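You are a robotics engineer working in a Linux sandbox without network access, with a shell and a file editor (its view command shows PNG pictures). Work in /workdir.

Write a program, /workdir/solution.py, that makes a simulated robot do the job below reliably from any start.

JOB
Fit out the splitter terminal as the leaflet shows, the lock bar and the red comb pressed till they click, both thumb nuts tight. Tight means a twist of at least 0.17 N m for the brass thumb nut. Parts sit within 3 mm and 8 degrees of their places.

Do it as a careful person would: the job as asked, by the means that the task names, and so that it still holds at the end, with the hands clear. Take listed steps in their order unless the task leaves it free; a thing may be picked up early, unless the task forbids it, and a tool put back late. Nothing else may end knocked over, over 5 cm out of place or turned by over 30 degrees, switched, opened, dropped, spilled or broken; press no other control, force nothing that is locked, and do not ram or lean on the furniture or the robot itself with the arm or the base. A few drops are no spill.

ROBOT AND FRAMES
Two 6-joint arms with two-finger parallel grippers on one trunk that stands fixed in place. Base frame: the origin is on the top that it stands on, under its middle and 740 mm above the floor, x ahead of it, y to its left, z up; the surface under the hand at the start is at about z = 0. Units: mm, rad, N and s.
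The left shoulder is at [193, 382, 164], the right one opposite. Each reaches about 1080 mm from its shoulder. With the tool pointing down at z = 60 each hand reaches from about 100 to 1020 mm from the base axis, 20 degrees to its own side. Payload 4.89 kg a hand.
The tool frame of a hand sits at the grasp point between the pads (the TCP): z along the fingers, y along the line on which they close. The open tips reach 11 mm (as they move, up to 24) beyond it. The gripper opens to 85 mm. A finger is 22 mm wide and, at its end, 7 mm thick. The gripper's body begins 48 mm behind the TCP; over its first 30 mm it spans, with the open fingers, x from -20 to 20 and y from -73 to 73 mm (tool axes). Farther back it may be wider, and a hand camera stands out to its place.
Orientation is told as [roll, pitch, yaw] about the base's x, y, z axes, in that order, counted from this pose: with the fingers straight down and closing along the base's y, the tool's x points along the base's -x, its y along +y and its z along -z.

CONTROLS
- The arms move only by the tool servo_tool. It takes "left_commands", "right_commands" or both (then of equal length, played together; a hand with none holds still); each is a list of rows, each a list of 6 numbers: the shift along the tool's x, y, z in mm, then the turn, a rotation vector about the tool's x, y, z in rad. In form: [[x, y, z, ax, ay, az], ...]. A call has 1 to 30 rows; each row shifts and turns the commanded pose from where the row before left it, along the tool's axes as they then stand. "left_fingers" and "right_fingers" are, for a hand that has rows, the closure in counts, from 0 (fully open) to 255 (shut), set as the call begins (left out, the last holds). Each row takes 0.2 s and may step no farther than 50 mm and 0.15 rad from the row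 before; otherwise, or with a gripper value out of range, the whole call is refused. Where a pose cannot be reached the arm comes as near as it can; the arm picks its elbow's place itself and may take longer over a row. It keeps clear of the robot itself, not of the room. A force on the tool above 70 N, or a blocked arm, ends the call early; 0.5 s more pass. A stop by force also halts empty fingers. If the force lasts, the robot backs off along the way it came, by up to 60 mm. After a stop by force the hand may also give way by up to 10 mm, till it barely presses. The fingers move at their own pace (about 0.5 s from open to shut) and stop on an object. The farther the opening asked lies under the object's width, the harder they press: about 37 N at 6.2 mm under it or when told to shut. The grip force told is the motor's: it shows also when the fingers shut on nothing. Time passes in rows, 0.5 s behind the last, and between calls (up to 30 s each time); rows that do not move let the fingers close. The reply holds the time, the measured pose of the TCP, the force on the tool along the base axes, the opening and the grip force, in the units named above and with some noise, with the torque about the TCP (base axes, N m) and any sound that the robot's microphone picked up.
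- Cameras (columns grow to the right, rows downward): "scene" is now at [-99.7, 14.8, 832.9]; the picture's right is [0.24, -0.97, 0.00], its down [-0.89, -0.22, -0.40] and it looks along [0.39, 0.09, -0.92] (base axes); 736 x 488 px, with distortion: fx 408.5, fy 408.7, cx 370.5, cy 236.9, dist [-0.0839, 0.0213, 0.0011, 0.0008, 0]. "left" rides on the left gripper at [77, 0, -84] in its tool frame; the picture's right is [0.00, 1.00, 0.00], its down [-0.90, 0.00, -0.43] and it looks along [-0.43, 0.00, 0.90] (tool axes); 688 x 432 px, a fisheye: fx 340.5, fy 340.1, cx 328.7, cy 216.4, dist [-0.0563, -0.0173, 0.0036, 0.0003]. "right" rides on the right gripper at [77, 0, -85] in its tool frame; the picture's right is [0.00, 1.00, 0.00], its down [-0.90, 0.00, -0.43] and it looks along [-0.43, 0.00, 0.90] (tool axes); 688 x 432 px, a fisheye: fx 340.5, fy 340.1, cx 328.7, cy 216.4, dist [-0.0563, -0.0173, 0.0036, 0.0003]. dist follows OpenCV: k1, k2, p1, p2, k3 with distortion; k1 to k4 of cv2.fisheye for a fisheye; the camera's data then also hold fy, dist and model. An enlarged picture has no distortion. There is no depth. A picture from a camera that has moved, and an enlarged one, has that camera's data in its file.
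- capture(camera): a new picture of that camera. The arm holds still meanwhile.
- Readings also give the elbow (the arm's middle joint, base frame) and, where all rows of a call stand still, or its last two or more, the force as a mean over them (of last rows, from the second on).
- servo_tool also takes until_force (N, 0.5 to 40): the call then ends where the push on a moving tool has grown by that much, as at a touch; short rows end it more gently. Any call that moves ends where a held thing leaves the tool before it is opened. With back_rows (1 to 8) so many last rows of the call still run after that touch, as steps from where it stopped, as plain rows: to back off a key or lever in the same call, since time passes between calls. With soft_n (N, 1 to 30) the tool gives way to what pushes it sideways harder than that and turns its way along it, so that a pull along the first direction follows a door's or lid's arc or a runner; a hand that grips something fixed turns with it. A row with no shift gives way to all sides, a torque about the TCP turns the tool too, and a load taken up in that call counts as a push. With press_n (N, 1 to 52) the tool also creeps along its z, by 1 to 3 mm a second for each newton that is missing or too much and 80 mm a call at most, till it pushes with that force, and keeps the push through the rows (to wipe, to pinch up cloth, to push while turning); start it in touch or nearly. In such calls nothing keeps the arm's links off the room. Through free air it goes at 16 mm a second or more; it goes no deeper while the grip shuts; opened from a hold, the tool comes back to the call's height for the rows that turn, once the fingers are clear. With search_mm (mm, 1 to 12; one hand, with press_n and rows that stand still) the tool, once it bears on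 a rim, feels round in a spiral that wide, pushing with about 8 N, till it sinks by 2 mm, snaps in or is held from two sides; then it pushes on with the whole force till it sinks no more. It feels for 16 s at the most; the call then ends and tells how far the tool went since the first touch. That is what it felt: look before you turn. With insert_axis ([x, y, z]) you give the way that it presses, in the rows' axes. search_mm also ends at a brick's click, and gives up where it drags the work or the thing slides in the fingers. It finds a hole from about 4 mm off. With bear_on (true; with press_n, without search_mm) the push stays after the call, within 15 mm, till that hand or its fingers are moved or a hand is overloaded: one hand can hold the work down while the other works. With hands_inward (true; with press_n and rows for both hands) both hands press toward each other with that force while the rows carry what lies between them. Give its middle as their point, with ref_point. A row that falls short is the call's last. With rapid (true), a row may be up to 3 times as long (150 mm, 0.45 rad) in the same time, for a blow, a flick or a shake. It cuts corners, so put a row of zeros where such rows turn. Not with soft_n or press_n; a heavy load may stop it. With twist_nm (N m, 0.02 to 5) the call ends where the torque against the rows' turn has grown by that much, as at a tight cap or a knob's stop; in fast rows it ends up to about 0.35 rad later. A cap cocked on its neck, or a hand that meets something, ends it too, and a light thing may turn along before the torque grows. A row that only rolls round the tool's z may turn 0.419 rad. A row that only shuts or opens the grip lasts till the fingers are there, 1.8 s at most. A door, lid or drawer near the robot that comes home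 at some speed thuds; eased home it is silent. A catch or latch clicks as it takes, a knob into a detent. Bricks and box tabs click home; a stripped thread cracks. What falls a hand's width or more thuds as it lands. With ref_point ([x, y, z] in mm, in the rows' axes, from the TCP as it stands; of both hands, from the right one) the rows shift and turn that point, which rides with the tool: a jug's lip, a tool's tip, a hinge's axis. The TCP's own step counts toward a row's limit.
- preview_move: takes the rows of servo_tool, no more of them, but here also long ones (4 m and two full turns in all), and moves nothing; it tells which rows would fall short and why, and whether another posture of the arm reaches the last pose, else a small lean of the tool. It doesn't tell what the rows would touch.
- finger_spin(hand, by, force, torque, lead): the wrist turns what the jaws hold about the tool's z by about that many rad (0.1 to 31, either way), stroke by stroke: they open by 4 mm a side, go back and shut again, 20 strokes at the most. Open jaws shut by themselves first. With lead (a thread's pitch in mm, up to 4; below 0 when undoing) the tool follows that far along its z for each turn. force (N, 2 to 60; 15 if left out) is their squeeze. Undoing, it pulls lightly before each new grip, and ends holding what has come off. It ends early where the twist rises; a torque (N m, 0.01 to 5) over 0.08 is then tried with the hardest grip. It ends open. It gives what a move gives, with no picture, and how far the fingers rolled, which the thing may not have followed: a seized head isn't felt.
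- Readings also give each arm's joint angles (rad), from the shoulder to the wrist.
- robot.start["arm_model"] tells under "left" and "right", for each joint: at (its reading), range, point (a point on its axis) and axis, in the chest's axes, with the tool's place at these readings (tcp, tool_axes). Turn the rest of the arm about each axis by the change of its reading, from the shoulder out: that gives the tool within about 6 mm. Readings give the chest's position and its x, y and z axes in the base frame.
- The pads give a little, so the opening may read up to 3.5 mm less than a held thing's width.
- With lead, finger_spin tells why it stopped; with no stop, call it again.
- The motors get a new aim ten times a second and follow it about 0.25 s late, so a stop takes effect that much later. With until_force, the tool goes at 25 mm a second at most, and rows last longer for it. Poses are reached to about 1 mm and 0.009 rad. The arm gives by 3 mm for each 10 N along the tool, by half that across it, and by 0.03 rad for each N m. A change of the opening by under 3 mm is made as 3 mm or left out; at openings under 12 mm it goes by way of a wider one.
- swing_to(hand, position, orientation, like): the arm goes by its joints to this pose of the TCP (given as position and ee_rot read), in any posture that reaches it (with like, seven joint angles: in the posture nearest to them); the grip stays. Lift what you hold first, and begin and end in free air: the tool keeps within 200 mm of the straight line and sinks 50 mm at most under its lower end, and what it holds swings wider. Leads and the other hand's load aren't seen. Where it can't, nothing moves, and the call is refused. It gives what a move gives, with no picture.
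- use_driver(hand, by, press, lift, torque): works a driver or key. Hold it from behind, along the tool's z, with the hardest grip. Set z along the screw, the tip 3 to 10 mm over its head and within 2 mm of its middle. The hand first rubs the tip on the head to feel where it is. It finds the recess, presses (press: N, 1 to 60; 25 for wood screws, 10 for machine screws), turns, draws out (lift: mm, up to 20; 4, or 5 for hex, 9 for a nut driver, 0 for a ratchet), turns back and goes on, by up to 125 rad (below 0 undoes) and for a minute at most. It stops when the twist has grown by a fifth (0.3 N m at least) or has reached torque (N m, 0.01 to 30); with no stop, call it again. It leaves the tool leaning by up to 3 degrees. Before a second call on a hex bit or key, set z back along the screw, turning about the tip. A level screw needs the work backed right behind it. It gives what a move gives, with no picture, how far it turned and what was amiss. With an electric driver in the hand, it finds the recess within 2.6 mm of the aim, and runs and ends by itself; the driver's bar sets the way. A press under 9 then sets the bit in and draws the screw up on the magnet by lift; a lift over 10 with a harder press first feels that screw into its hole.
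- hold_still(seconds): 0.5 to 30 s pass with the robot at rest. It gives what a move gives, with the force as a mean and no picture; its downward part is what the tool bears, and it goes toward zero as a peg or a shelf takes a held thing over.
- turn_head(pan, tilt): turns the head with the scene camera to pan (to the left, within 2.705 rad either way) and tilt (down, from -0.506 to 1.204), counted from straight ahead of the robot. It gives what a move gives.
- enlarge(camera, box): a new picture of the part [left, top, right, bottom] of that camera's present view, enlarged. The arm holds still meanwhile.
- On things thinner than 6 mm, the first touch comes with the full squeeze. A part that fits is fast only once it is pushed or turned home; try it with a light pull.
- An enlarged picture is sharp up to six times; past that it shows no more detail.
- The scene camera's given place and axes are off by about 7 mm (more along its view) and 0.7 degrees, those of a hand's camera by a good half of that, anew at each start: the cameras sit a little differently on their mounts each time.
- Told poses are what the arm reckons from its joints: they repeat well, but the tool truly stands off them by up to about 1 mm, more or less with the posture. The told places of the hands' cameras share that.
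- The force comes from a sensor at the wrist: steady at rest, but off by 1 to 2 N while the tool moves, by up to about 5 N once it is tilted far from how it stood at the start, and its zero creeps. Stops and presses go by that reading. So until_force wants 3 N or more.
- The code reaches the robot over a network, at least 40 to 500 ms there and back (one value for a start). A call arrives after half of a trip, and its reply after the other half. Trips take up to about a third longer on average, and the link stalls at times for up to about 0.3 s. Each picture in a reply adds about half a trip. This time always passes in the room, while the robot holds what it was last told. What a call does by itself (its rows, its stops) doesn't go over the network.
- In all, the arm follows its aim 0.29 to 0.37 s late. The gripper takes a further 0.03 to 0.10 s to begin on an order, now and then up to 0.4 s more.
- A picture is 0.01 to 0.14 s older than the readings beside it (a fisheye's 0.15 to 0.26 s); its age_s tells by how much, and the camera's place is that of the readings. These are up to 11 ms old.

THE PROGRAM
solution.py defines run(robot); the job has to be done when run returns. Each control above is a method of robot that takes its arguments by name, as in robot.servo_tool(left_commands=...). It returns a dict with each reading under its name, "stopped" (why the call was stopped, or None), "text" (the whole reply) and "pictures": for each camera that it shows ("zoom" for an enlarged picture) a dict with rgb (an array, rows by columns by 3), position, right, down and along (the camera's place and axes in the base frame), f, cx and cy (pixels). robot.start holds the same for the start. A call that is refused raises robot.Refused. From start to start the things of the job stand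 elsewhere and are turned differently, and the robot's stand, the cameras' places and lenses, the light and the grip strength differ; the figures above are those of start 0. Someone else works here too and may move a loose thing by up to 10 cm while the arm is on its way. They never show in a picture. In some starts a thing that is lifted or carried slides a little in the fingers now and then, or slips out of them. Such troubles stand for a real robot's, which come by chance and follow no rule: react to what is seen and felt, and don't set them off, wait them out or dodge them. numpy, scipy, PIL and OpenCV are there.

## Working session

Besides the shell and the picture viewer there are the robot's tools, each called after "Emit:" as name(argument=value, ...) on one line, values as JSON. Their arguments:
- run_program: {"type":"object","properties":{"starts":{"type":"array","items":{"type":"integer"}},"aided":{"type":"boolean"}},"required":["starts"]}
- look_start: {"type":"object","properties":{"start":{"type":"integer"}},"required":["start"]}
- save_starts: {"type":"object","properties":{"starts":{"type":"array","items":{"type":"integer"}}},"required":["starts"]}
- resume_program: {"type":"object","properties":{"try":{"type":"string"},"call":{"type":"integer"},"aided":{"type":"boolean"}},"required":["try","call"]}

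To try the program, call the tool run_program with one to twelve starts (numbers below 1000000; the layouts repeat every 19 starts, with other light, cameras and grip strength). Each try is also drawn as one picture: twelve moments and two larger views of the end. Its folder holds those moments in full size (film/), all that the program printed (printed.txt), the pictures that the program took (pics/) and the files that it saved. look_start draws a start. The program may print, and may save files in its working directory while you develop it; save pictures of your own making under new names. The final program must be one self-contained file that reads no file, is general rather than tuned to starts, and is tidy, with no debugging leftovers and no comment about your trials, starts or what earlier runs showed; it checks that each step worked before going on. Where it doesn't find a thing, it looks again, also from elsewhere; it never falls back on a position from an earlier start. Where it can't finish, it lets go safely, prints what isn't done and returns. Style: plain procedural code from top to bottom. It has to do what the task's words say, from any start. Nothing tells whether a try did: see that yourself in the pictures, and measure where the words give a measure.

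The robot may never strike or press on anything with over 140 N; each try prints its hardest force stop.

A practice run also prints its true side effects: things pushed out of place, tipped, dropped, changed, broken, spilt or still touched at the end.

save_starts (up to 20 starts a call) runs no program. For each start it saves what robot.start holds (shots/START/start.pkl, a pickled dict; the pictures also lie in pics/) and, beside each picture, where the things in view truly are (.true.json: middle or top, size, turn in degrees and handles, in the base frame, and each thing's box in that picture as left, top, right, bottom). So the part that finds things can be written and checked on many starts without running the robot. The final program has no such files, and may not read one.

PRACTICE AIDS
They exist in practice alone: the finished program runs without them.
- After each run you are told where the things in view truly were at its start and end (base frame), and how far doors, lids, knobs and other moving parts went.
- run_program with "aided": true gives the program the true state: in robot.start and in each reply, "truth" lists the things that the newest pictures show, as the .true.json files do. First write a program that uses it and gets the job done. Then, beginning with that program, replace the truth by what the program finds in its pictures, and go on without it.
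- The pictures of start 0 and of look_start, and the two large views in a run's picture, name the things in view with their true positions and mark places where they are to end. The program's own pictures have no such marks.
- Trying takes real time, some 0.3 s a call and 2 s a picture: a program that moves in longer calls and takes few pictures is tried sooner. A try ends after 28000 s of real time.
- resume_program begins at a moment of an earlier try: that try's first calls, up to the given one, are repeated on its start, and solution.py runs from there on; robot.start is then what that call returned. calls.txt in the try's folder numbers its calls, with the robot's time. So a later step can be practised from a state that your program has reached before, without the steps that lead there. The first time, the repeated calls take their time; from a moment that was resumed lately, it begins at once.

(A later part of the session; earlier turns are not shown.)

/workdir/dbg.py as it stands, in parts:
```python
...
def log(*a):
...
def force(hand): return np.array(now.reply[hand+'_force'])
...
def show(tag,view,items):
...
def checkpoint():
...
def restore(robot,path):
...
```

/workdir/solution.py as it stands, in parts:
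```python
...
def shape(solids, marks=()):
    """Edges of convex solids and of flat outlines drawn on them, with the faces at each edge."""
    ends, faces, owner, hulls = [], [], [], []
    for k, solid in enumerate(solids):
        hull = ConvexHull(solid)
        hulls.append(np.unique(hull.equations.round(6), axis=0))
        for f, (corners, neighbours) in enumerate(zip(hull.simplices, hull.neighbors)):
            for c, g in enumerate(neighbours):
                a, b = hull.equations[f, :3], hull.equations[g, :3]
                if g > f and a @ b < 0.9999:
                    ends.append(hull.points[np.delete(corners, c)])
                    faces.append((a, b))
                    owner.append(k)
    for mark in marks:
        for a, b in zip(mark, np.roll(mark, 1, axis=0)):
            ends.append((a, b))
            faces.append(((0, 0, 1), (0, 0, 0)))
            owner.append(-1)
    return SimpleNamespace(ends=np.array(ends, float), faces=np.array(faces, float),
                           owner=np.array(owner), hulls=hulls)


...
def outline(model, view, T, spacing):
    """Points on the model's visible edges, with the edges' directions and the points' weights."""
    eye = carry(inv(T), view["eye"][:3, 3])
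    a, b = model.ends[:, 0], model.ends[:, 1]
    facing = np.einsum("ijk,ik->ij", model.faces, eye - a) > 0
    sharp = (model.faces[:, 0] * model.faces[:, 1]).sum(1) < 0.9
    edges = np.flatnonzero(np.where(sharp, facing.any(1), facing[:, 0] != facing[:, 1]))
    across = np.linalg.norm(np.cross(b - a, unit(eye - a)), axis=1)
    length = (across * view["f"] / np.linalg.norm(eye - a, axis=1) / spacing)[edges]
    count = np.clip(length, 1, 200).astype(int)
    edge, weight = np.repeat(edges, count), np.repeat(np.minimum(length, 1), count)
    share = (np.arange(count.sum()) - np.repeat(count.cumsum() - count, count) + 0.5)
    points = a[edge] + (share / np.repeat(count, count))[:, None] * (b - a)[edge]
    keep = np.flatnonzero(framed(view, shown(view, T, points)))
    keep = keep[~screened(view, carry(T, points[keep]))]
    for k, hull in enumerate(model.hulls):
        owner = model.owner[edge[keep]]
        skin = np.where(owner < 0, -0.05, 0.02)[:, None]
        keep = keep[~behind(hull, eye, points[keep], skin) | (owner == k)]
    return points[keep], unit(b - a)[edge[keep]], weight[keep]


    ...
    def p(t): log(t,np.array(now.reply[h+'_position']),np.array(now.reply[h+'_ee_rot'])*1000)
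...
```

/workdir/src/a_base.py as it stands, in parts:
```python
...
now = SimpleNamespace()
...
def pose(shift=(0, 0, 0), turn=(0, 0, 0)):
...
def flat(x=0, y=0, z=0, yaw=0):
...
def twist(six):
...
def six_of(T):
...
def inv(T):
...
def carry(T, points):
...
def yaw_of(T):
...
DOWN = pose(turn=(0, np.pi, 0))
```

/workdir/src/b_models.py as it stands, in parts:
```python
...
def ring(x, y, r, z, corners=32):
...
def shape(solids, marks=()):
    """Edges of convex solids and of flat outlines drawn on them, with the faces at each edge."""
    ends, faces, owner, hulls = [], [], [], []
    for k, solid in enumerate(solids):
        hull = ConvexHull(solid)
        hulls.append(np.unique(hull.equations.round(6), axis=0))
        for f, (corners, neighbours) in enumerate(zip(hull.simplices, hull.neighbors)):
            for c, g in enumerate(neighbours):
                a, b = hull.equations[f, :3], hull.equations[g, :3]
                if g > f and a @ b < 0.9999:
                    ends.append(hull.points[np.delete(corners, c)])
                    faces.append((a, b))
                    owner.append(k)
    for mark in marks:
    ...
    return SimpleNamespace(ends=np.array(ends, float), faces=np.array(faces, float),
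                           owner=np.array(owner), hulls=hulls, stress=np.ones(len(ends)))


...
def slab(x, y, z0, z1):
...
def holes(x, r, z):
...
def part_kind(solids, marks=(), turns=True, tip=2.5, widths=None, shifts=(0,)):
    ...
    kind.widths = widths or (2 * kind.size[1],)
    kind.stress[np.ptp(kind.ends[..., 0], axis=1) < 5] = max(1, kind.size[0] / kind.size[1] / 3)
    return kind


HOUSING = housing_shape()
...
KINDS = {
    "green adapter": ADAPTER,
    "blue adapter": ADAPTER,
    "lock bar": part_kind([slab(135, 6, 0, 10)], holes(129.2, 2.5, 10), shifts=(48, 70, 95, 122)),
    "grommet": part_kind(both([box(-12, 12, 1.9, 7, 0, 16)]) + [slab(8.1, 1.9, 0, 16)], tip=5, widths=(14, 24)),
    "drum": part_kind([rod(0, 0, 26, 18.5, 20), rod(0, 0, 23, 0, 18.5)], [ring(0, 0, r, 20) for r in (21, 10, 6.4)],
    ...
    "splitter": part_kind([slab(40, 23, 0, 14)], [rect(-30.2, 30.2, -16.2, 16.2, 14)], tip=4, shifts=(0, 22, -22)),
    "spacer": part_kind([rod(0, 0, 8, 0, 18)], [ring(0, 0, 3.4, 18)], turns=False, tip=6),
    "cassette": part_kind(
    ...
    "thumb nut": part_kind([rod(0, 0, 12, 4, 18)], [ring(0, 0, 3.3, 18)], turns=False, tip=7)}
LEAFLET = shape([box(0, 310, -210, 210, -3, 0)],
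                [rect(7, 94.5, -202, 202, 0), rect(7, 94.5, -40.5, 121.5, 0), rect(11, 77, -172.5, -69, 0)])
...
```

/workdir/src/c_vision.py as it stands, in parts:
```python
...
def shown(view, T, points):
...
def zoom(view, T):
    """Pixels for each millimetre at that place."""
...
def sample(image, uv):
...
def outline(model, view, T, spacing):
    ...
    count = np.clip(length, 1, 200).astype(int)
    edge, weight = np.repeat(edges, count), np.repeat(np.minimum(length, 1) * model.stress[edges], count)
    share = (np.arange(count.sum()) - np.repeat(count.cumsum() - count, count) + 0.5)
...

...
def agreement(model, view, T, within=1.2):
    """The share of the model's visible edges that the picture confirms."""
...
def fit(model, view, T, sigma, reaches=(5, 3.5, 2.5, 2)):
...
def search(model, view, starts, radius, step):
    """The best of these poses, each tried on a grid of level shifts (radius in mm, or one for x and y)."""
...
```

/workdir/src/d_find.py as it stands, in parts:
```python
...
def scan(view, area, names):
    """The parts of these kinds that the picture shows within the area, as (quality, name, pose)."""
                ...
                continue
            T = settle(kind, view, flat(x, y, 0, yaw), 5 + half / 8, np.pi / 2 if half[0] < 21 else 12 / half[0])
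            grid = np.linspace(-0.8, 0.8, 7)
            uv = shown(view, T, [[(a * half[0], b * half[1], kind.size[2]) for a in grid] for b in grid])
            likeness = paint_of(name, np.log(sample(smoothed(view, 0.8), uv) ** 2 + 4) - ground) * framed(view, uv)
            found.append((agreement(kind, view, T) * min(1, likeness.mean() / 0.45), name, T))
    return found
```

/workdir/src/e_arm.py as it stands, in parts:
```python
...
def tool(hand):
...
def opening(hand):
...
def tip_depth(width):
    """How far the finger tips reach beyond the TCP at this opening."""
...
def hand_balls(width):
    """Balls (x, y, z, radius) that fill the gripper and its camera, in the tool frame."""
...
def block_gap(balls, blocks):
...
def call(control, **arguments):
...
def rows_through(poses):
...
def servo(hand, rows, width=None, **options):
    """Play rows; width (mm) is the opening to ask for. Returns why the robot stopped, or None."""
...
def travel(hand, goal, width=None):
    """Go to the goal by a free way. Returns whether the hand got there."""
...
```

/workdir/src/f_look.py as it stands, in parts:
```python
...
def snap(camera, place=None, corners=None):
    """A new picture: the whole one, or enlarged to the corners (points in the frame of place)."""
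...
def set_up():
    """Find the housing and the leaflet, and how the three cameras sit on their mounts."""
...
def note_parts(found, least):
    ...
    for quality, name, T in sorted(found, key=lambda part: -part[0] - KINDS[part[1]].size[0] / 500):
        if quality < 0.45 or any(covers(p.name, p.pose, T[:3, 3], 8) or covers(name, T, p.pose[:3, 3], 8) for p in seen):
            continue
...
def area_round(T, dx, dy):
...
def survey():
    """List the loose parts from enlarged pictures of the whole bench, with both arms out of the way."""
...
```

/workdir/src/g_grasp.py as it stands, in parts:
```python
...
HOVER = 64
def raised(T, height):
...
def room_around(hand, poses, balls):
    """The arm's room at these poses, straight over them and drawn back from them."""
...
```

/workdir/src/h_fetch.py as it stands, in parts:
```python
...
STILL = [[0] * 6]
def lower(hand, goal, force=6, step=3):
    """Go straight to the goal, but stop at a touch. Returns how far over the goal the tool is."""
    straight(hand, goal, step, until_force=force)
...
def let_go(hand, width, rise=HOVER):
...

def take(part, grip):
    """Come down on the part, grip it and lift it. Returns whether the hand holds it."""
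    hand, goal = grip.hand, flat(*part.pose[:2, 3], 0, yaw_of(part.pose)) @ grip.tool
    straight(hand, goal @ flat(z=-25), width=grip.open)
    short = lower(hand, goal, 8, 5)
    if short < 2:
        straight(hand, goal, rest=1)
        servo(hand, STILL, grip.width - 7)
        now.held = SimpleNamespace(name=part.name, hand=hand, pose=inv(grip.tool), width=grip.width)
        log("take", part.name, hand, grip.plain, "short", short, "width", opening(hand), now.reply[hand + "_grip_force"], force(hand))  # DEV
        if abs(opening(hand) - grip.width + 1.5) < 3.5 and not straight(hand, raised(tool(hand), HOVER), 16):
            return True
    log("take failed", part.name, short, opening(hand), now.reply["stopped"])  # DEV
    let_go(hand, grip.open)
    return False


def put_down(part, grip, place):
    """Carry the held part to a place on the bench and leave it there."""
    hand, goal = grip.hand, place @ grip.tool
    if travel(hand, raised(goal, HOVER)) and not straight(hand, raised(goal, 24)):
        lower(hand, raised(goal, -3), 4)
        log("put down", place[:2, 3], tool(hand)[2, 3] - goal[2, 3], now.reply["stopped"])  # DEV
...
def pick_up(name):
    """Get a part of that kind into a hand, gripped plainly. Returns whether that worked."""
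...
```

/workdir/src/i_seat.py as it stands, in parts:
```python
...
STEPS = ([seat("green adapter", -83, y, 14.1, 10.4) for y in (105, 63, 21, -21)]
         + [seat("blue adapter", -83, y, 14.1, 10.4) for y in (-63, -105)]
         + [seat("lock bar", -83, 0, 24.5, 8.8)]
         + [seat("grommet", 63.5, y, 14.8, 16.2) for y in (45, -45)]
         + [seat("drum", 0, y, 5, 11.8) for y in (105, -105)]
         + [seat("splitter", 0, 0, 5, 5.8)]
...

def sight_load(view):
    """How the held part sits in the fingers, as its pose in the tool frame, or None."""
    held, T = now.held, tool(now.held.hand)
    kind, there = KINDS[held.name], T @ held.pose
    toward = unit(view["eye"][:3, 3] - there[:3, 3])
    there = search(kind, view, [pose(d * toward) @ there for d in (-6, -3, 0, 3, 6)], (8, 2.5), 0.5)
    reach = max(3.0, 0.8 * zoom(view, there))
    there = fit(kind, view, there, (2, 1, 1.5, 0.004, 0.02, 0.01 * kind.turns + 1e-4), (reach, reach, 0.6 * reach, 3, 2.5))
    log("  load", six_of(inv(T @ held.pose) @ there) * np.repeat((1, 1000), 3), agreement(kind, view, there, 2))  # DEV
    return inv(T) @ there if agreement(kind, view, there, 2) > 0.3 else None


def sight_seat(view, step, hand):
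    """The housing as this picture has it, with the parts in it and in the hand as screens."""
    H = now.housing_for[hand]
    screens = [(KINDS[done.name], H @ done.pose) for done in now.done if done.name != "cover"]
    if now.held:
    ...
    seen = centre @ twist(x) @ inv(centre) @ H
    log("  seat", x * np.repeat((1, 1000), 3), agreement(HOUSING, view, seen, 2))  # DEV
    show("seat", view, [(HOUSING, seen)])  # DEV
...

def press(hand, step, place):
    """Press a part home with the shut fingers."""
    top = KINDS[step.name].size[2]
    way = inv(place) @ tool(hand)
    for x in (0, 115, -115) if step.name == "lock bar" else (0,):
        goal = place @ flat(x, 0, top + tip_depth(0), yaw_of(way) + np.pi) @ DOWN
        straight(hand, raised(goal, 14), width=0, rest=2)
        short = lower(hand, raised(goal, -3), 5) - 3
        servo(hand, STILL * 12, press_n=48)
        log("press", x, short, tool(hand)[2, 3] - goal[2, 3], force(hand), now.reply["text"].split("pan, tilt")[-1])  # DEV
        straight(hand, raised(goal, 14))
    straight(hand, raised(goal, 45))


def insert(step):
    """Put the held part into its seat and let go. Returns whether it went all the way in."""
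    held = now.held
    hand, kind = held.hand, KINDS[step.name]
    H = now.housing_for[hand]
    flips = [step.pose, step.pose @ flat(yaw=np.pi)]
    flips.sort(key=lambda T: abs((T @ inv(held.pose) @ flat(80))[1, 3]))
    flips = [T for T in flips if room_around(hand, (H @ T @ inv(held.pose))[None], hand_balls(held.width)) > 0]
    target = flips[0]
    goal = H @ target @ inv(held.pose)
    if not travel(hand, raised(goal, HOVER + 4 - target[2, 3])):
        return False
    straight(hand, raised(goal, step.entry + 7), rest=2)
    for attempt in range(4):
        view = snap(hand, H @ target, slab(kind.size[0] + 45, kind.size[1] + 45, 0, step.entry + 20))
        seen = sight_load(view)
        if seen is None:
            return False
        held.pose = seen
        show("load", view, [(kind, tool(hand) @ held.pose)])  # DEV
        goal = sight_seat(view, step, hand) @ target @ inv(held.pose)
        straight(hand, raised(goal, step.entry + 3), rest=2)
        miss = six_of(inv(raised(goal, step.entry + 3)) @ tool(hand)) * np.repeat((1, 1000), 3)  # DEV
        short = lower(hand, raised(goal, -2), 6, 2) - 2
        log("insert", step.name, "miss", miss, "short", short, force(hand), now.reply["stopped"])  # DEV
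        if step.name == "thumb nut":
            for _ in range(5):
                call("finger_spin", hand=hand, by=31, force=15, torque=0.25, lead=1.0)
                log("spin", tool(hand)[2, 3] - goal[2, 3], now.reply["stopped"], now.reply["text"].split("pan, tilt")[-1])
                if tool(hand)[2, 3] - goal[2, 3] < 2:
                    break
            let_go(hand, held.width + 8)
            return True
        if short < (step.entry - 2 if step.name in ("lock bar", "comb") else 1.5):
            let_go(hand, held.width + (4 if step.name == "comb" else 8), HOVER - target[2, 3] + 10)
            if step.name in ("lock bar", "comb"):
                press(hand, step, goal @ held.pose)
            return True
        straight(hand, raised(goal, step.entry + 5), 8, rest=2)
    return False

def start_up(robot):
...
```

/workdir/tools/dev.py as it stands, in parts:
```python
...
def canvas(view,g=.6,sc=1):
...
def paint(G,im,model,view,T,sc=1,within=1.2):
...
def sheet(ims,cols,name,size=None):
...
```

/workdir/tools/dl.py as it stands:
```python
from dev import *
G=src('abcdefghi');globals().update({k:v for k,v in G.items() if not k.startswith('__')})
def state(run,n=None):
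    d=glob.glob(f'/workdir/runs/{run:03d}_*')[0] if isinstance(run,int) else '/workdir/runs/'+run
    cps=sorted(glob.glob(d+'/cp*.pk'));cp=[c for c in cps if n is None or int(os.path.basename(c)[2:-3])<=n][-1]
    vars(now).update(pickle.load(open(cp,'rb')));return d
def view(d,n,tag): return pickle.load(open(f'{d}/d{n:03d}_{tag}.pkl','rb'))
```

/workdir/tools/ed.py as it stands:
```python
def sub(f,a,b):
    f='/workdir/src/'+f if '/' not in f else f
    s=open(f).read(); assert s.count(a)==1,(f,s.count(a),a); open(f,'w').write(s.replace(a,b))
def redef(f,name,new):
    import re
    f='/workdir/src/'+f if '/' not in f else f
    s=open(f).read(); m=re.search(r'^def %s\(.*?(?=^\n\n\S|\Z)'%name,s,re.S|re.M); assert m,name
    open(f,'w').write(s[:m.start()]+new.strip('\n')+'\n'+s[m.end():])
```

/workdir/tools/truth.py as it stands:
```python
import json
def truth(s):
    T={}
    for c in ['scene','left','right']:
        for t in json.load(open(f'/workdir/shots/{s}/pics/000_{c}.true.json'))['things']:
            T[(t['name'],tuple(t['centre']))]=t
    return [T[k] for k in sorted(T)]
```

View /workdir/v/a.png

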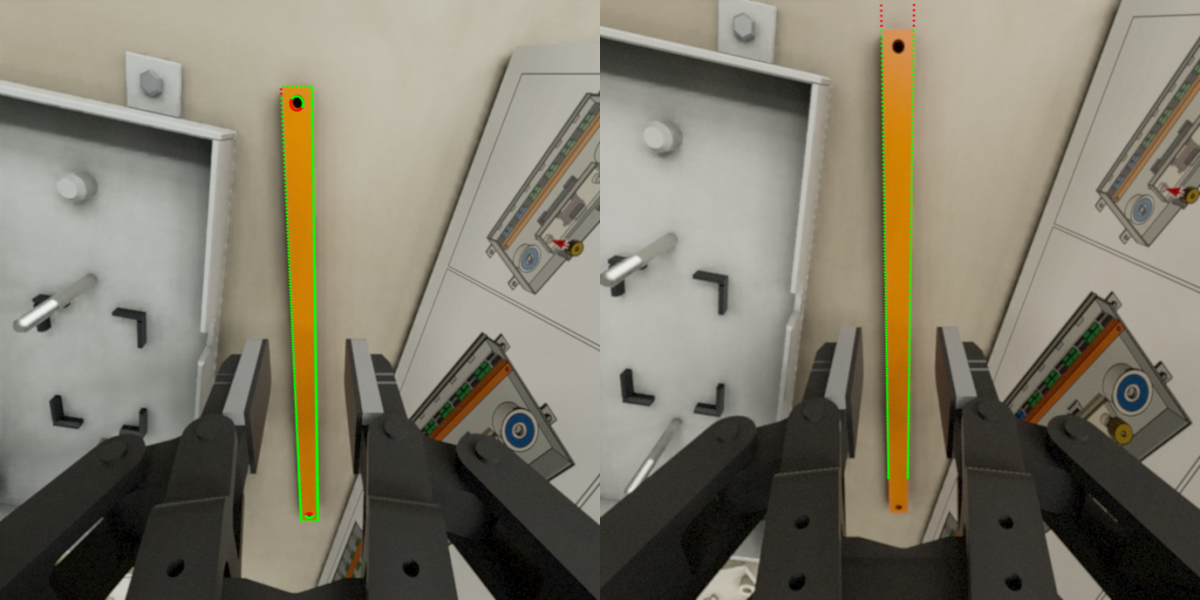

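```bash
cd /workdir && cat > tools/d10.py <<'E'
from dl import *
d=state(16,185);ims=[]
for n,tag,bx in ((188,'look',(.42,.12,.57,.27)),(192,'look',(.42,.03,.57,.18)),(200,'load',(.4,0.01,.6,.21)),(208,'load',(.38,0.0,.58,.2))):
    v=view(d,n,tag);h,w=v['rgb'].shape[:2]
    im=canvas(v,.8);c=im[int(bx[1]*h):int(bx[3]*h),int(bx[0]*w):int(bx[2]*w)]
    ims.append(cv2.resize(c,(400,400),interpolation=cv2.INTER_CUBIC));print(v['rgb'].shape,v['f'],v['eye'][:3,3],six_of(inv(v['told'])@v['eye']))
sheet(ims,4,'/workdir/v/a.png')
E
cd tools && python d10.py
```

```text
(688, 688, 3) 407.2 [434.46 127.89 170.26] [ 4.26  1.12  4.58  0.   -0.   -0.  ]
(688, 688, 3) 462.2 [427.12 118.35 186.12] [ -1.07   0.66 -12.55   0.01  -0.01   0.01]
(688, 688, 3) 403.1 [255.31 107.29 162.52] [ -1.07   0.66 -12.55   0.01  -0.01   0.01]
(688, 688, 3) 395.2 [251.64  91.82 154.12] [ -1.07   0.66 -12.55   0.01  -0.01   0.01]
```

View /workdir/v/a.png

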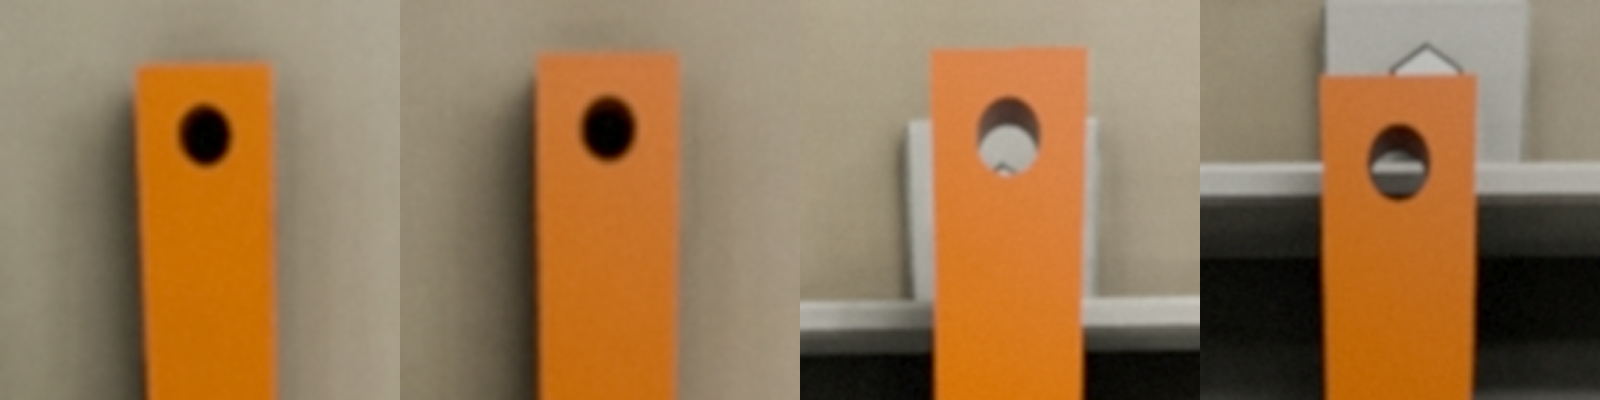

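```bash
cd /workdir && cat > tools/d10.py <<'E'
from dl import *
from truth import truth
print([t for t in truth(7) if 'bar' in t['name']])
d=state(16,185)
for n in (188,192):
    v=view(d,n,'look');T=flat(451,9,0,np.radians(101.8))
    xs=np.arange(-142,142,.05)
    # lateral centre
    for x in (-110,0,110):
        ys=np.arange(-10,10,.05);c=sample(v['rgb'].astype(np.float32),shown(v,T,[[(x,y,10) for y in ys]]))[0]
        o=(c[:,0]-c[:,2]);k=np.flatnonzero(o>(o.max()+o.min())/2);print(n,x,ys[k[0]].round(2),ys[k[-1]].round(2),end=' | ')
        if x==-110:y0=ys[k].mean()
        if x==110:y1=ys[k].mean()
    c=sample(v['rgb'].astype(np.float32),shown(v,T,[[(x,(y0+y1)/2+(y1-y0)*x/220,10) for x in xs]]))[0]
    o=c[:,0]-c[:,2];m=o>(np.median(o)+o.min()+15)/2;print(xs[np.flatnonzero(m[1:]!=m[:-1])])
E
cd tools && python d10.py
```

```text
[{'name': 'orange lock bar', 'centre': [451.0, 9.0, 5.0], 'size': [270.0, 12.0, 10.0], 'yaw': 102.0, 'tilt': 0, 'foot_top_z': [0.0, 10.0], 'box': [342, -25, 561, 67]}]
188 -110 -5.95 6.3 | 188 0 -6.0 6.3 | 188 110 -6.0 6.25 | [-136.8  -133.15 -129.6   126.05  130.55  134.  ]
192 -110 -7.15 5.05 | 192 0 -7.35 4.95 | 192 110 -7.35 4.9 | [-137.4  -133.7  -129.75  126.15  130.65  134.1 ]
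```

```bash
cd /workdir && python - <<'E'
import sys; sys.path.insert(0,'tools')
from ed import *
sub('b_models.py',''', hulls=hulls, stress=np.ones(len(ends)))''',''', hulls=hulls)''')
sub('b_models.py','''    kind.stress[np.ptp(kind.ends[..., 0], axis=1) < 5] = max(1, kind.size[0] / kind.size[1] / 3)
''','')
sub('c_vision.py','''np.repeat(np.minimum(length, 1) * model.stress[edges], count)''','''np.repeat(np.minimum(length, 1), count)''')
sub('b_models.py','holes(129.2, 2.5, 10)','holes(129.5, 2.4, 10)')
sub('b_models.py','LEAFLET = shape','BAR_ENDS = shape([], holes(129.5, 2.4, 10) + [[(x, -6, 10), (x, 6, 10)] for x in (-135, 135)])\nLEAFLET = shape')
redef('d_find.py','settle','''
def along_bar(view, T, reach):
    """The lock bar's long edges leave its place along them open: find that by its ends."""
    return search(BAR_ENDS, view, [T @ flat(x) for x in range(-reach, reach + 1, 8)], (4, 0), 0.5)


def confirmed(name, view, T, within=1.2):
    """How well the picture agrees with the part at that pose, from 0 to 1."""
    share = agreement(KINDS[name], view, T, within)
    return min(share, 0.35 + agreement(BAR_ENDS, view, T, 1.3 * within)) if name == "lock bar" else share


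def settle(name, view, T, radius, swing):
    """Fit a part that lies level within radius mm and swing rad of T."""
    kind = KINDS[name]
    step = 2 / kind.size[0] * kind.turns + 1e-4
    count = int(swing / step) * kind.turns
    T = search(kind, view, [T @ flat(yaw=k * step) for k in range(-count, count + 1)], radius, 1.25)
    reach = max(2.5, 1.1 * zoom(view, T))
    sigma, reaches = (2, 2, 0.2, 0.002, 0.002, step), (reach, reach, max(0.6 * reach, 2), 2)
    if name == "lock bar":
        T = along_bar(view, fit(kind, view, T, sigma, reaches), 72)
    return fit(kind, view, T, sigma, reaches)
''')
sub('d_find.py','T = settle(kind, view','T = settle(name, view')
sub('d_find.py','found.append((agreement(kind, view, T) *','found.append((confirmed(name, view, T) *')
redef('e_arm.py','straight','''
def on_grid(hand, goal, pivot=(0, 0, 0)):
    """The arm moves in whole millimetres and half degrees: the nearest such pose, for the pivot point."""
    here, notch = tool(hand), np.radians(0.5)
    turn = Rotation.from_matrix(goal[:3, :3] @ here[:3, :3].T).as_rotvec()
    T = pose(turn=np.round(turn / notch) * notch) @ here
    T[:3, 3] += carry(goal, pivot) - carry(T, pivot)
    T[:3, 3] = here[:3, 3] + np.round(T[:3, 3] - here[:3, 3])
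    return T


def straight(hand, goal, step=25, rest=0, **options):
    """Go straight to the goal in rows of at most step mm, then stand for rest rows."""
    start = tool(hand)
    way = six_of(inv(start) @ goal)
    n = int(max(np.linalg.norm(way[:3]) / step, np.linalg.norm(way[3:]) / 0.12)) + 1
    rows = rows_through([start @ twist(way * k / n) for k in range(n + 1)])
    return servo(hand, rows + [[0] * 6] * rest, **options)
''')
redef('h_fetch.py','take','''
def take(part, grip):
    """Come down on the part, grip it and lift it. Returns whether the hand holds it."""
    hand, lying = grip.hand, flat(*part.pose[:2, 3], 0, yaw_of(part.pose))
    goal = lying @ grip.tool
    straight(hand, goal @ flat(z=-25), width=grip.open, rest=1)
    short = lower(hand, on_grid(hand, goal), 8, 5)
    if short < 2:
        straight(hand, on_grid(hand, goal), rest=1)
        servo(hand, STILL, grip.width - 7)
        off = six_of(inv(goal) @ tool(hand)) * (1, 0, 1, 0, 1, 0)
        held = inv(grip.tool @ twist(off))
        if not KINDS[part.name].turns:
            held = held @ flat(yaw=yaw_of(grip.tool @ DOWN))
        now.held = SimpleNamespace(name=part.name, hand=hand, pose=held, gripped=held, width=grip.width)
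        log("take", part.name, hand, grip.plain, "short", short, "width", opening(hand), now.reply[hand + "_grip_force"], force(hand))  # DEV
        if abs(opening(hand) - grip.width + 1.5) < 3.5 and not straight(hand, raised(tool(hand), HOVER), 16):
            return True
    log("take failed", part.name, short, opening(hand), now.reply["stopped"])  # DEV
    let_go(hand, grip.open)
    return False
''')
redef('i_seat.py','sight_load','''
def sight_load(view):
    """How the held part sits in the fingers, as its pose in the tool frame, or None."""
    held, T = now.held, tool(now.held.hand)
    kind, gripped = KINDS[held.name], T @ held.gripped
    reach = max(3.0, 0.8 * zoom(view, gripped))
    reaches, turn = (reach, reach, 0.6 * reach, 3, 2.5), 0.005 * kind.turns + 1e-4
    there = fit(kind, view, search(kind, view, [gripped], (6, 3), 0.5), (2, 1, 0.4, 0.003, 0.003, turn), reaches)
    if held.name == "lock bar":
        there = fit(kind, view, along_bar(view, there, 24), (2, 1, 0.4, 0.003, 0.003, turn), reaches)
    quality = confirmed(held.name, view, there, 2)
    log("  load", six_of(inv(gripped) @ there) * np.repeat((1, 1000), 3), quality)  # DEV
    loose = fit(kind, view, there, (2, 1, 3, 0.004, 0.03, turn), reaches)  # DEV
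    log("  loose", six_of(inv(gripped) @ loose) * np.repeat((1, 1000), 3), confirmed(held.name, view, loose, 2))  # DEV
    return inv(T) @ there if quality > 0.3 else None
''')
redef('i_seat.py','press','''
def press(hand, step, place):
    """Press a part home with the shut fingers."""
    top = KINDS[step.name].size[2]
    way = inv(place) @ tool(hand)
    for x in (0, 115, -115) if step.name == "lock bar" else (0,):
        goal = place @ flat(x, 0, top + tip_depth(0), yaw_of(way) + np.pi) @ DOWN
        straight(hand, raised(goal, 14), width=0, rest=2)
        short = lower(hand, raised(goal, -3), 5) - 3
        servo(hand, STILL * 12, press_n=48)
        log("press", x, short, tool(hand)[2, 3] - goal[2, 3], force(hand), now.reply["text"].split("pan, tilt")[-1])  # DEV
        straight(hand, raised(goal, 14))
    straight(hand, raised(goal, 45))


def sight_seated(step, hand):
    """How far the part lies from its seat (mm and rad), and how well the picture confirms that."""
    H, kind = now.housing_for[hand], KINDS[step.name]
    view = snap(hand, H @ step.pose, slab(kind.size[0] + 45, kind.size[1] + 45, 0, 20))
    place = sight_seat(view, step, hand) @ step.pose
    view = dict(view, screens=view["screens"] + [(HOUSING, place @ inv(step.pose))])
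    reach = max(3.0, 0.8 * zoom(view, place))
    there = fit(kind, view, search(kind, view, [place], 2, 0.5), (1, 1, 1.5, 0.01, 0.01, 0.01 * kind.turns + 1e-4),
                (reach, reach, 0.6 * reach, 3, 2.5))
    show("seated", view, [(kind, there)])  # DEV
    log("  seated", six_of(inv(place) @ there) * np.repeat((1, 1000), 3), confirmed(step.name, view, there, 2))  # DEV
''')
redef('i_seat.py','insert','''
def insert(step):
    """Put the held part into its seat and let go. Returns whether it went all the way in."""
    held = now.held
    hand, kind = held.hand, KINDS[step.name]
    H = now.housing_for[hand]
    flips = [step.pose, step.pose @ flat(yaw=np.pi)]
    flips.sort(key=lambda T: abs((T @ inv(held.pose) @ flat(80))[1, 3]))
    flips = [T for T in flips if room_around(hand, (H @ T @ inv(held.pose))[None], hand_balls(held.width)) > 0]
    target = flips[0]
    goal = H @ target @ inv(held.pose)
    if not travel(hand, raised(goal, HOVER + 4 - target[2, 3])):
        return False
    straight(hand, raised(goal, step.entry + 6), rest=2)
    for attempt in range(4):
        view = snap(hand, H @ target, slab(kind.size[0] + 45, kind.size[1] + 45, 0, step.entry + 20))
        seen = sight_load(view)
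        if seen is None:
            return False
        held.pose = seen
        show("load", view, [(kind, tool(hand) @ held.pose)])  # DEV
        goal = sight_seat(view, step, hand) @ target @ inv(held.pose)
        straight(hand, on_grid(hand, raised(goal, step.entry + 3), held.pose[:3, 3]), rest=2)
        miss = six_of(inv(raised(goal @ held.pose, step.entry + 3)) @ tool(hand) @ held.pose) * np.repeat((1, 1000), 3)  # DEV
        short = lower(hand, raised(tool(hand), -round(step.entry + 6)), 10, 2) - 3
        short = tool(hand)[2, 3] - goal[2, 3]
        log("insert", step.name, "miss", miss, "short", short, force(hand), np.array(now.reply[hand + "_moment"]), now.reply["stopped"])  # DEV
        if step.name == "thumb nut":
            for _ in range(5):
                call("finger_spin", hand=hand, by=31, force=15, torque=0.25, lead=1.0)
                log("spin", tool(hand)[2, 3] - goal[2, 3], now.reply["stopped"], now.reply["text"].split("pan, tilt")[-1])
                if tool(hand)[2, 3] - goal[2, 3] < 2:
                    break
            let_go(hand, held.width + 8)
            sight_seated(step, hand)
            return True
        if short < (step.entry - 2 if step.name in ("lock bar", "comb") else 1.5):
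            let_go(hand, held.width + (4 if step.name == "comb" else 8), HOVER - target[2, 3] + 10)
            sight_seated(step, hand)
            if step.name in ("lock bar", "comb"):
                press(hand, step, goal @ held.pose)
            return True
        straight(hand, raised(goal, step.entry + 5), 8, rest=2)
    return False
''')
E
cat > exp.py <<'E'
RESUME='/workdir/runs/016_start7/cp185.pk'
def run(robot):
    if RESUME: restore(robot,RESUME)
    else:
        start_up(robot);set_up();survey()
        log([(p.name[:7],round(p.quality*100)) for p in now.parts]);checkpoint()
    for step in STEPS[len(now.done):]:
        if not(pick_up(step.name) and insert(step)): log('FAILED',step.name);break
        now.done.append(step);now.wanted.remove(step.name);checkpoint()
E
./mk
```

```text
(no output)
```

Emit:
resume_program(try="016_start7", call=185)

```text
start 7: the program ran to its end; ended at 818 s after 258 calls; force stops 0; side effects: none; picture: runs/018_start7/film.png
truly, at the start (base frame, mm): black splitter block middle [526.0, 377.0, 7.0], turned -109.0 degrees; green duplex adapter middle [107.0, 151.0, 5.0], turned -32.0 degrees; green duplex adapter middle [367.0, 195.0, 5.0], turned -110.0 degrees; green duplex adapter middle [148.0, 318.0, 5.0], turned 36.0 degrees; blue duplex adapter middle [177.0, 9.0, 5.0], turned 94.0 degrees; blue duplex adapter middle [424.0, 508.0, 5.0], turned 9.0 degrees; routing drum middle [254.0, 508.0, 10.0], turned -18.0 degrees; cable grommet middle [461.0, 251.0, 8.0], turned 7.0 degrees; tray spacer middle [227.0, -234.0, 9.0], turned 104.0 degrees; routing drum middle [353.0, 306.0, 10.0], turned -34.0 degrees; cable grommet middle [353.0, 426.0, 8.0], turned -100.0 degrees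; tray spacer middle [209.0, -305.0, 9.0], turned 30.0 degrees; cream splice cassette middle [334.0, -258.0, 6.0], turned -152.0 degrees; clear cassette cover middle [477.0, -513.0, 8.0], turned -92.0 degrees; orange lock bar middle [451.0, 9.0, 5.0], turned 102.0 degrees; brass thumb nut middle [350.0, -362.0, 9.0], turned 160.0 degrees
truly, at the end (base frame, mm): black splitter block middle [335.0, -21.0, 11.0], turned -90.0 degrees; green duplex adapter middle [252.0, 43.0, 19.0], turned -90.0 degrees; green duplex adapter middle [252.0, 85.0, 19.0], turned -90.0 degrees; green duplex adapter middle [252.0, 0.0, 19.0], turned 90.0 degrees; green duplex adapter middle [252.0, -41.0, 19.0], turned -90.0 degrees; blue duplex adapter middle [252.0, -83.0, 19.0], turned 90.0 degrees; blue duplex adapter middle [252.0, -125.0, 19.0], turned -90.0 degrees; routing drum middle [335.0, -126.0, 14.0], turned 116.0 degrees; cable grommet middle [398.0, -65.0, 22.0], turned -90.0 degrees; tray spacer middle [335.0, 37.0, 13.0], turned -100.0 degrees; routing drum middle [335.0, 84.0, 14.0], turned 34.0 degrees; cable grommet middle [398.0, 25.0, 22.0], turned -90.0 degrees; tray spacer middle [230.0, -221.0, 9.0], turned 24.0 degrees; cream splice cassette middle [334.0, -258.0, 6.0], turned -152.0 degrees; clear cassette cover middle [477.0, -513.0, 8.0], turned -92.0 degrees; orange lock bar middle [252.0, -20.0, 29.0], turned 90.0 degrees
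```

```bash
cd /workdir && cut -c1-330 runs/018_start7/log.txt
```

```text
192 350 take lock bar left True short 0.70 width 12.00 34.10 [-0.2 0.2 0.1]
196 355 load [0.24 -0.38 0.05 0. -0.26 -0.92] 0.75
196 355 loose [-0.17 -0.57 1.97 0.04 -16.64 -2.32] 0.90
196 355 seat [-0.1 0.31 -0.05 -0.01 -0.2 -1.31] 0.76
198 359 insert lock bar miss [0.19 0.19 -0.18 -4.12 -1.17 -4.21] short 0.88 [-0.6 0. 1.9] [-0.04 -0.06 0.04] stopped in row 8 (left hand)
201 362 seat [-0.28 0.37 -0.23 0.24 0.24 -2.02] 0.57
201 362 seated [0.1 0.13 0.5 -0.06 -1.21 -2.22] 0.78
204 369 TEXT ['heard: snap']
204 369 press 0 0.03 -1.77 [-9.1 10.9 48.6] : [0.0, 1.201] heard: snap
208 377 press 115 -1.28 -1.78 [-7.1 9. 46.4] : [0.0, 1.201]
212 387 press -115 -1.06 -1.56 [-7.6 12.2 47.2] : [0.0, 1.201]
214 389 CHECKPOINT
221 404 take grommet left True short 0.10 width 14.00 34.20 [-1.3 -0.1 1.3]
225 410 load [0.37 0.37 0.01 -0.04 -0.1 0.21] 0.55
225 410 loose [0.57 0.35 -0.13 -0.13 -8.6 0.38] 0.56
225 410 seat [-0.92 0.33 -0.22 0.08 0.15 0.97] 0.81
227 415 insert grommet miss [0.38 0.21 0.29 -3.51 1.07 0.09] short -0.40 [-1.7 0. 4.3] [0.1 -0.1 0.02] None
230 418 seat [-1.42 0.2 -0.45 0.12 0.76 0.37] 0.67
230 418 seated [-0.26 0.09 -0.01 -0.95 -2.59 1.29] 0.84
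230 418 CHECKPOINT
237 432 take grommet left True short -0.40 width 14.00 34.00 [-0.4 0.6 0.3]
241 438 load [0.49 0.53 -0.05 -0.06 -0. 0.74] 0.47
241 438 loose [0.72 0.52 -0.37 -0.22 -0.35 1.49] 0.49
241 438 seat [0.02 -0.41 0.05 -0.11 -1.29 0.17] 0.72
243 443 insert grommet miss [0.35 -0.56 -0.13 -7.04 2.03 3.01] short -0.43 [-0.9 0.5 3.8] [0. -0.05 0.02] None
246 446 seat [-0.17 -0.35 0.12 0.21 -1.3 -0.35] 0.65
246 446 seated [-0.39 0.41 -0.75 -0.54 1.38 0.48] 0.87
246 446 CHECKPOINT
253 461 take drum left True short 0.10 width 51.60 29.40 [-0.5 -0.4 0.1]
257 467 load [-0.84 0.18 0.07 -0.4 0.51 0. ] 0.87
257 467 loose [-1.12 0.2 0.32 -0.9 6.68 -0. ] 0.86
257 467 seat [-0.78 0.21 -0.1 -0.3 -0.08 -0.36] 0.69
259 472 insert drum miss [0.43 -0.03 -0.04 -1.65 -3.7 -2.81] short -0.53 [-1.5 1. 5.8] [0.01 0.01 0.02] None
262 475 seat [-0.9 0.5 -0.3 0.79 -0.59 0.89] 0.70
262 475 seated [-0.29 -0.48 -0.31 -0.48 1.66 -0. ] 0.99
262 475 CHECKPOINT
269 490 take drum left False short 0.20 width 50.80 28.90 [-0.7 -0.5 -0.3]
274 508 put down [315.5 329.29] 0.13 stopped in row 10 (left hand)
284 530 take drum left True short -0.10 width 51.60 29.60 [-1.5 -0.2 -0.1]
289 541 load [1.21 0.68 0.17 0.01 -0.18 0. ] 0.85
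289 541 loose [0.96 0.7 0.45 0. 13.68 0. ] 0.82
289 541 seat [-0.32 -0.44 -0.09 0.13 -0.01 -0.71] 0.71
291 546 insert drum miss [0.3 0.43 0.08 3.31 1.61 3.11] short -0.52 [-0.9 0.3 5.5] [0.06 -0.02 0.04] None
294 549 seat [-0.24 -0.15 -0.4 -0.14 0.31 -0.91] 0.69
294 549 seated [-0.34 -0.4 -0.34 0.8 2.9 0. ] 0.95
294 549 CHECKPOINT
301 562 take splitter left True short -0.50 width 46.00 37.90 [-0.9 0.2 1.1]
305 569 load [0.07 0.47 -0. 0.03 -0.4 0.21] 0.66
305 569 loose [0.58 0.52 -0.46 -0.03 -12.01 -1.19] 0.61
305 569 seat [-1.17 0.27 -0.02 -0.45 -0.68 -0.73] 0.68
307 573 insert splitter miss [0.24 -0.38 -0.18 -3.61 -2.75 -4.22] short -0.68 [-2.9 1.5 8.4] [-0.15 0.14 0.06] None
310 576 seat [-0.98 0.38 0.23 0.13 -0.89 -0.41] 0.63
310 576 seated [-0.06 -0.36 -1.36 -0.93 8.71 -3.39] 0.79
310 576 CHECKPOINT
317 591 take spacer left True short -0.20 width 15.60 35.80 [-0.4 -0.1 0.8]
321 599 load [0.48 0.57 0.03 0.04 0.16 0. ] 0.70
321 599 loose [0.33 0.56 0.07 -0.05 8.2 0. ] 0.70
321 599 seat [-0.97 0.38 -0.02 0.07 -0.13 -0.05] 0.78
323 607 insert spacer miss [-0.25 -0.67 0.55 -4.14 4.31 -3.13] short -1.04 [-1.2 0.3 1.3] [-0.05 -0.13 0.03] stopped in row 28 (left hand)
326 610 seat [-0.62 0.25 0.09 -0.06 -0.14 1.38] 0.67
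326 610 seated [-0.32 -0.39 -0.48 -2.2 0.29 -0. ] 0.65
326 610 CHECKPOINT
334 630 take spacer right False short 0.10 width 14.80 28.00 [0.2 -0.1 0.6]
338 636 put down [230.75 -220.59] 0.15 stopped in row 9 (right hand)
343 642 not there spacer [230.75 -220.59]
353 659 not there spacer [231.55 -221.31]
363 677 not there spacer [231.7 -221.44]
373 694 not there spacer [231.7 -221.37]
383 712 not there spacer [231.59 -221.31]
393 730 not there spacer [231.68 -221.42]
403 747 not there spacer [231.7 -221.42]
413 765 not there spacer [231.57 -221.33]
423 782 not there spacer [231.67 -221.43]
433 800 not there spacer [231.71 -221.43]
443 818 not there spacer [231.7 -221.41]
443 818 FAILED spacer
```

```bash
cd /workdir && rm -f v/*; R=runs/018_start7; python tools/pm.py v/a.png 3 520 1 $R/d343_look.jpg $R/d196_load.jpg $R/d201_seated.jpg $R/d241_load.jpg $R/d305_load.jpg $R/d321_load.jpg
```

```text
(no output)
```

View /workdir/v/a.png

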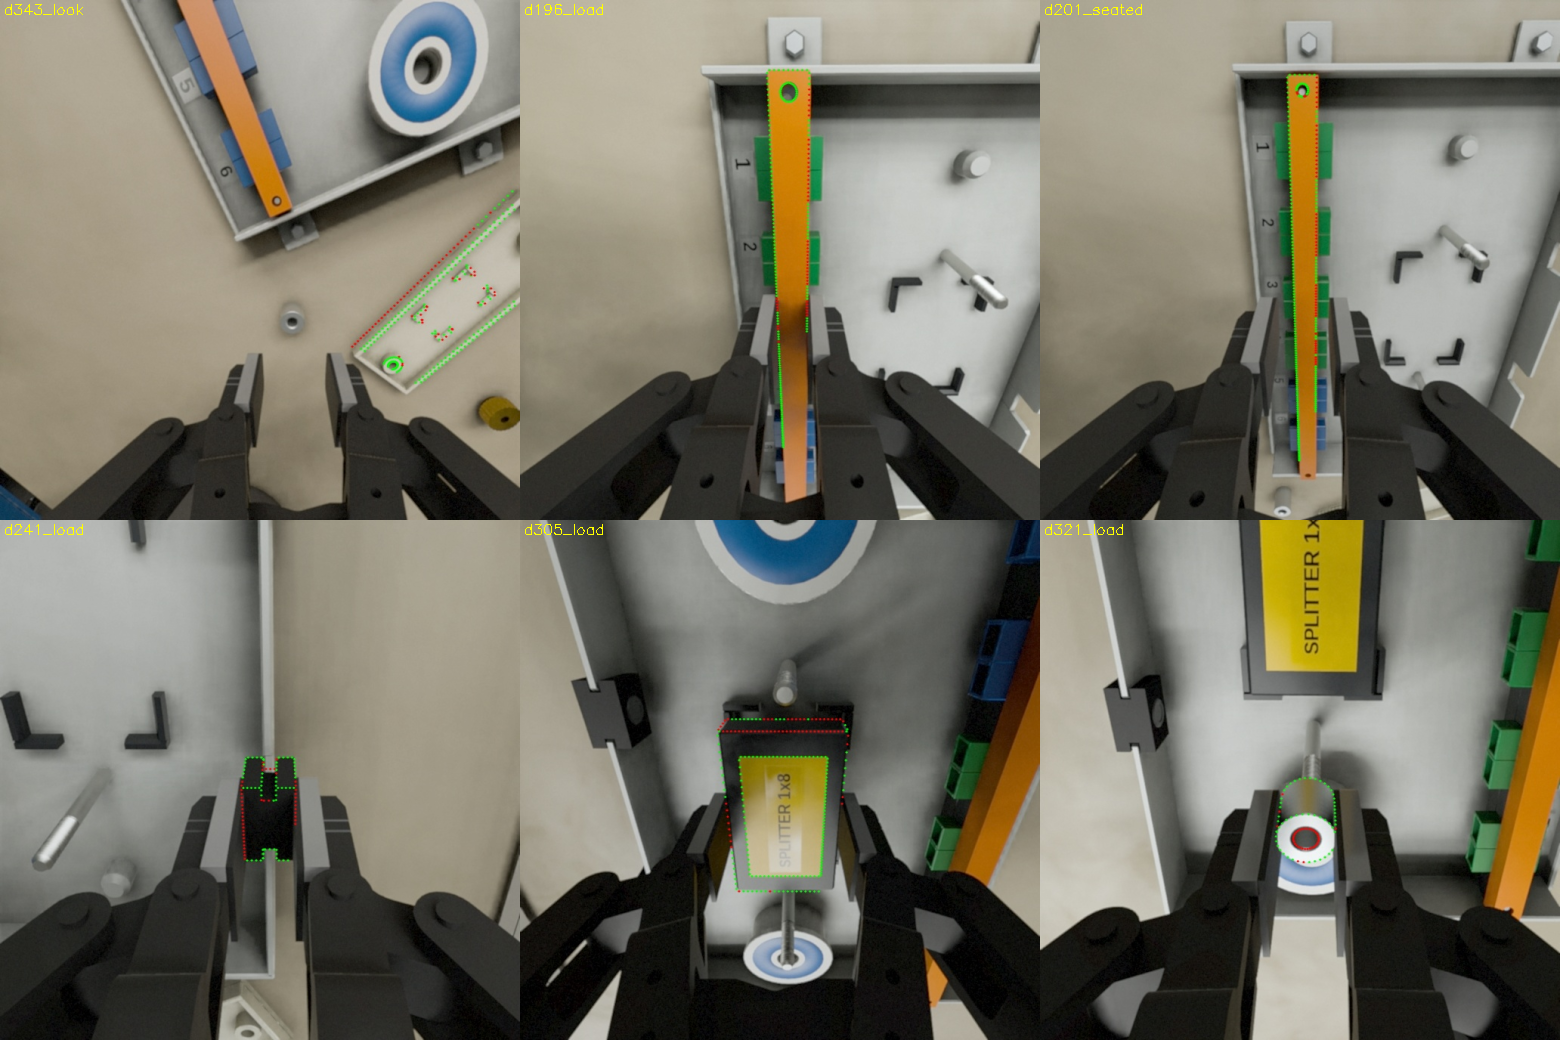

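```bash
cd /workdir && cat > tools/d10.py <<'E'
from dl import *
d=state(18,326);ims=[]
for n in (343,):
    v=view(d,n,'look');P=flat(231,-221)
    f=scan(v,area_round(P,130,130),now.wanted)
    for q,nm,T in f: print(n,nm,round(q,2),T[:3,3],round(agreement(KINDS[nm],v,T),2))
    T=settle('spacer',v,P,5,0);print(T[:3,3],agreement(KINDS['spacer'],v,T))
    u=shown(v,T,[(0,0,10)])[0].astype(int);im=canvas(v,.8,6);im2=paint(G,im.copy(),KINDS['spacer'],v,T,6)
    for i in (im,im2): ims.append(i[u[1]*6-200:u[1]*6+200,u[0]*6-200:u[0]*6+200])
v=view(d,321,'load');T=v['items'][0];u=shown(v,T,[(0,0,10)])[0].astype(int);im=canvas(v,.8,3);im2=paint(G,im.copy(),KINDS['spacer'],v,T,3,2)
for i in (im,im2): ims.append(i[u[1]*3-200:u[1]*3+200,u[0]*3-200:u[0]*3+200])
sheet(ims,4,'/workdir/v/a.png')
E
cd tools && python d10.py
```

```text
343 cassette 0.63 [ 336.19 -258.01    0.  ] 0.63
343 spacer 0.27 [ 254.16 -169.82   -0.  ] 0.26
343 spacer 0.36 [ 360.9  -170.04   -0.  ] 0.37
343 spacer 0.41 [ 232.05 -221.19   -0.  ] 0.41
[ 232.1  -221.18    0.  ] 0.40883284523143526
```

View /workdir/v/a.png

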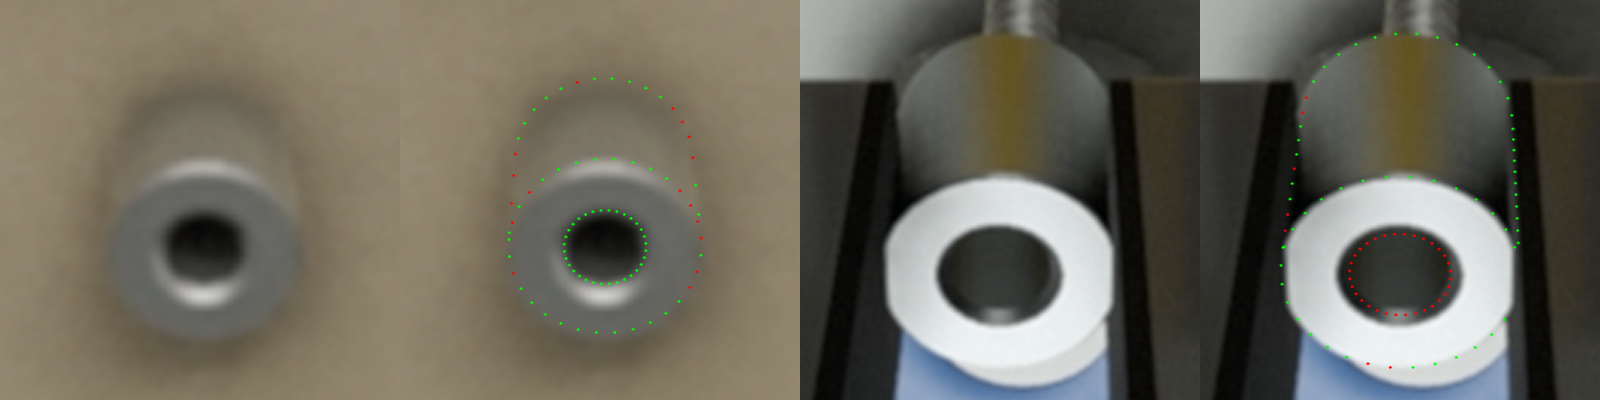

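```bash
cd /workdir && python - <<'E'
import sys; sys.path.insert(0,'tools')
from ed import *
sub('b_models.py','[ring(0, 0, 3.4, 18)]','[ring(0, 0, 4.2, 18), ring(0, 0, 3.3, 17.1)]')
sub('f_look.py','if quality < 0.45 or any(','if quality < 0.28 or any(')
sub('d_find.py','''            grid = np.linspace(-0.8, 0.8, 7)
''','''            if block_gap(np.r_[T[:2, 3], 4, 0][None, None], now.shell)[0] < 4:
                continue
            grid = np.linspace(-0.8, 0.8, 7)
''')
sub('i_seat.py','''    log("  seat", x''','''    if step.name == "comb":
        tray = seen @ STEPS[len(now.done) - 1].pose
        screens = [screen for screen in view["screens"] if screen[0] is not KINDS["cassette"]]
        found = fit(KINDS["cassette"], dict(view, screens=screens), tray, (1, 1, 0.3, 0.002, 0.002, 0.01), (reach, 0.6 * reach, 3, 2.5))
        log("  tray", six_of(inv(tray) @ found) * np.repeat((1, 1000), 3), agreement(KINDS["cassette"], dict(view, screens=screens), found, 2))  # DEV
        show("tray", dict(view, screens=screens), [(KINDS["cassette"], found)])  # DEV
        seen = found @ inv(tray) @ seen
    log("  seat", x''')
E
sed -i "s#^RESUME=.*#RESUME='/workdir/runs/018_start7/cp326.pk'#" exp.py; ./mk
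```

```text
(no output)
```

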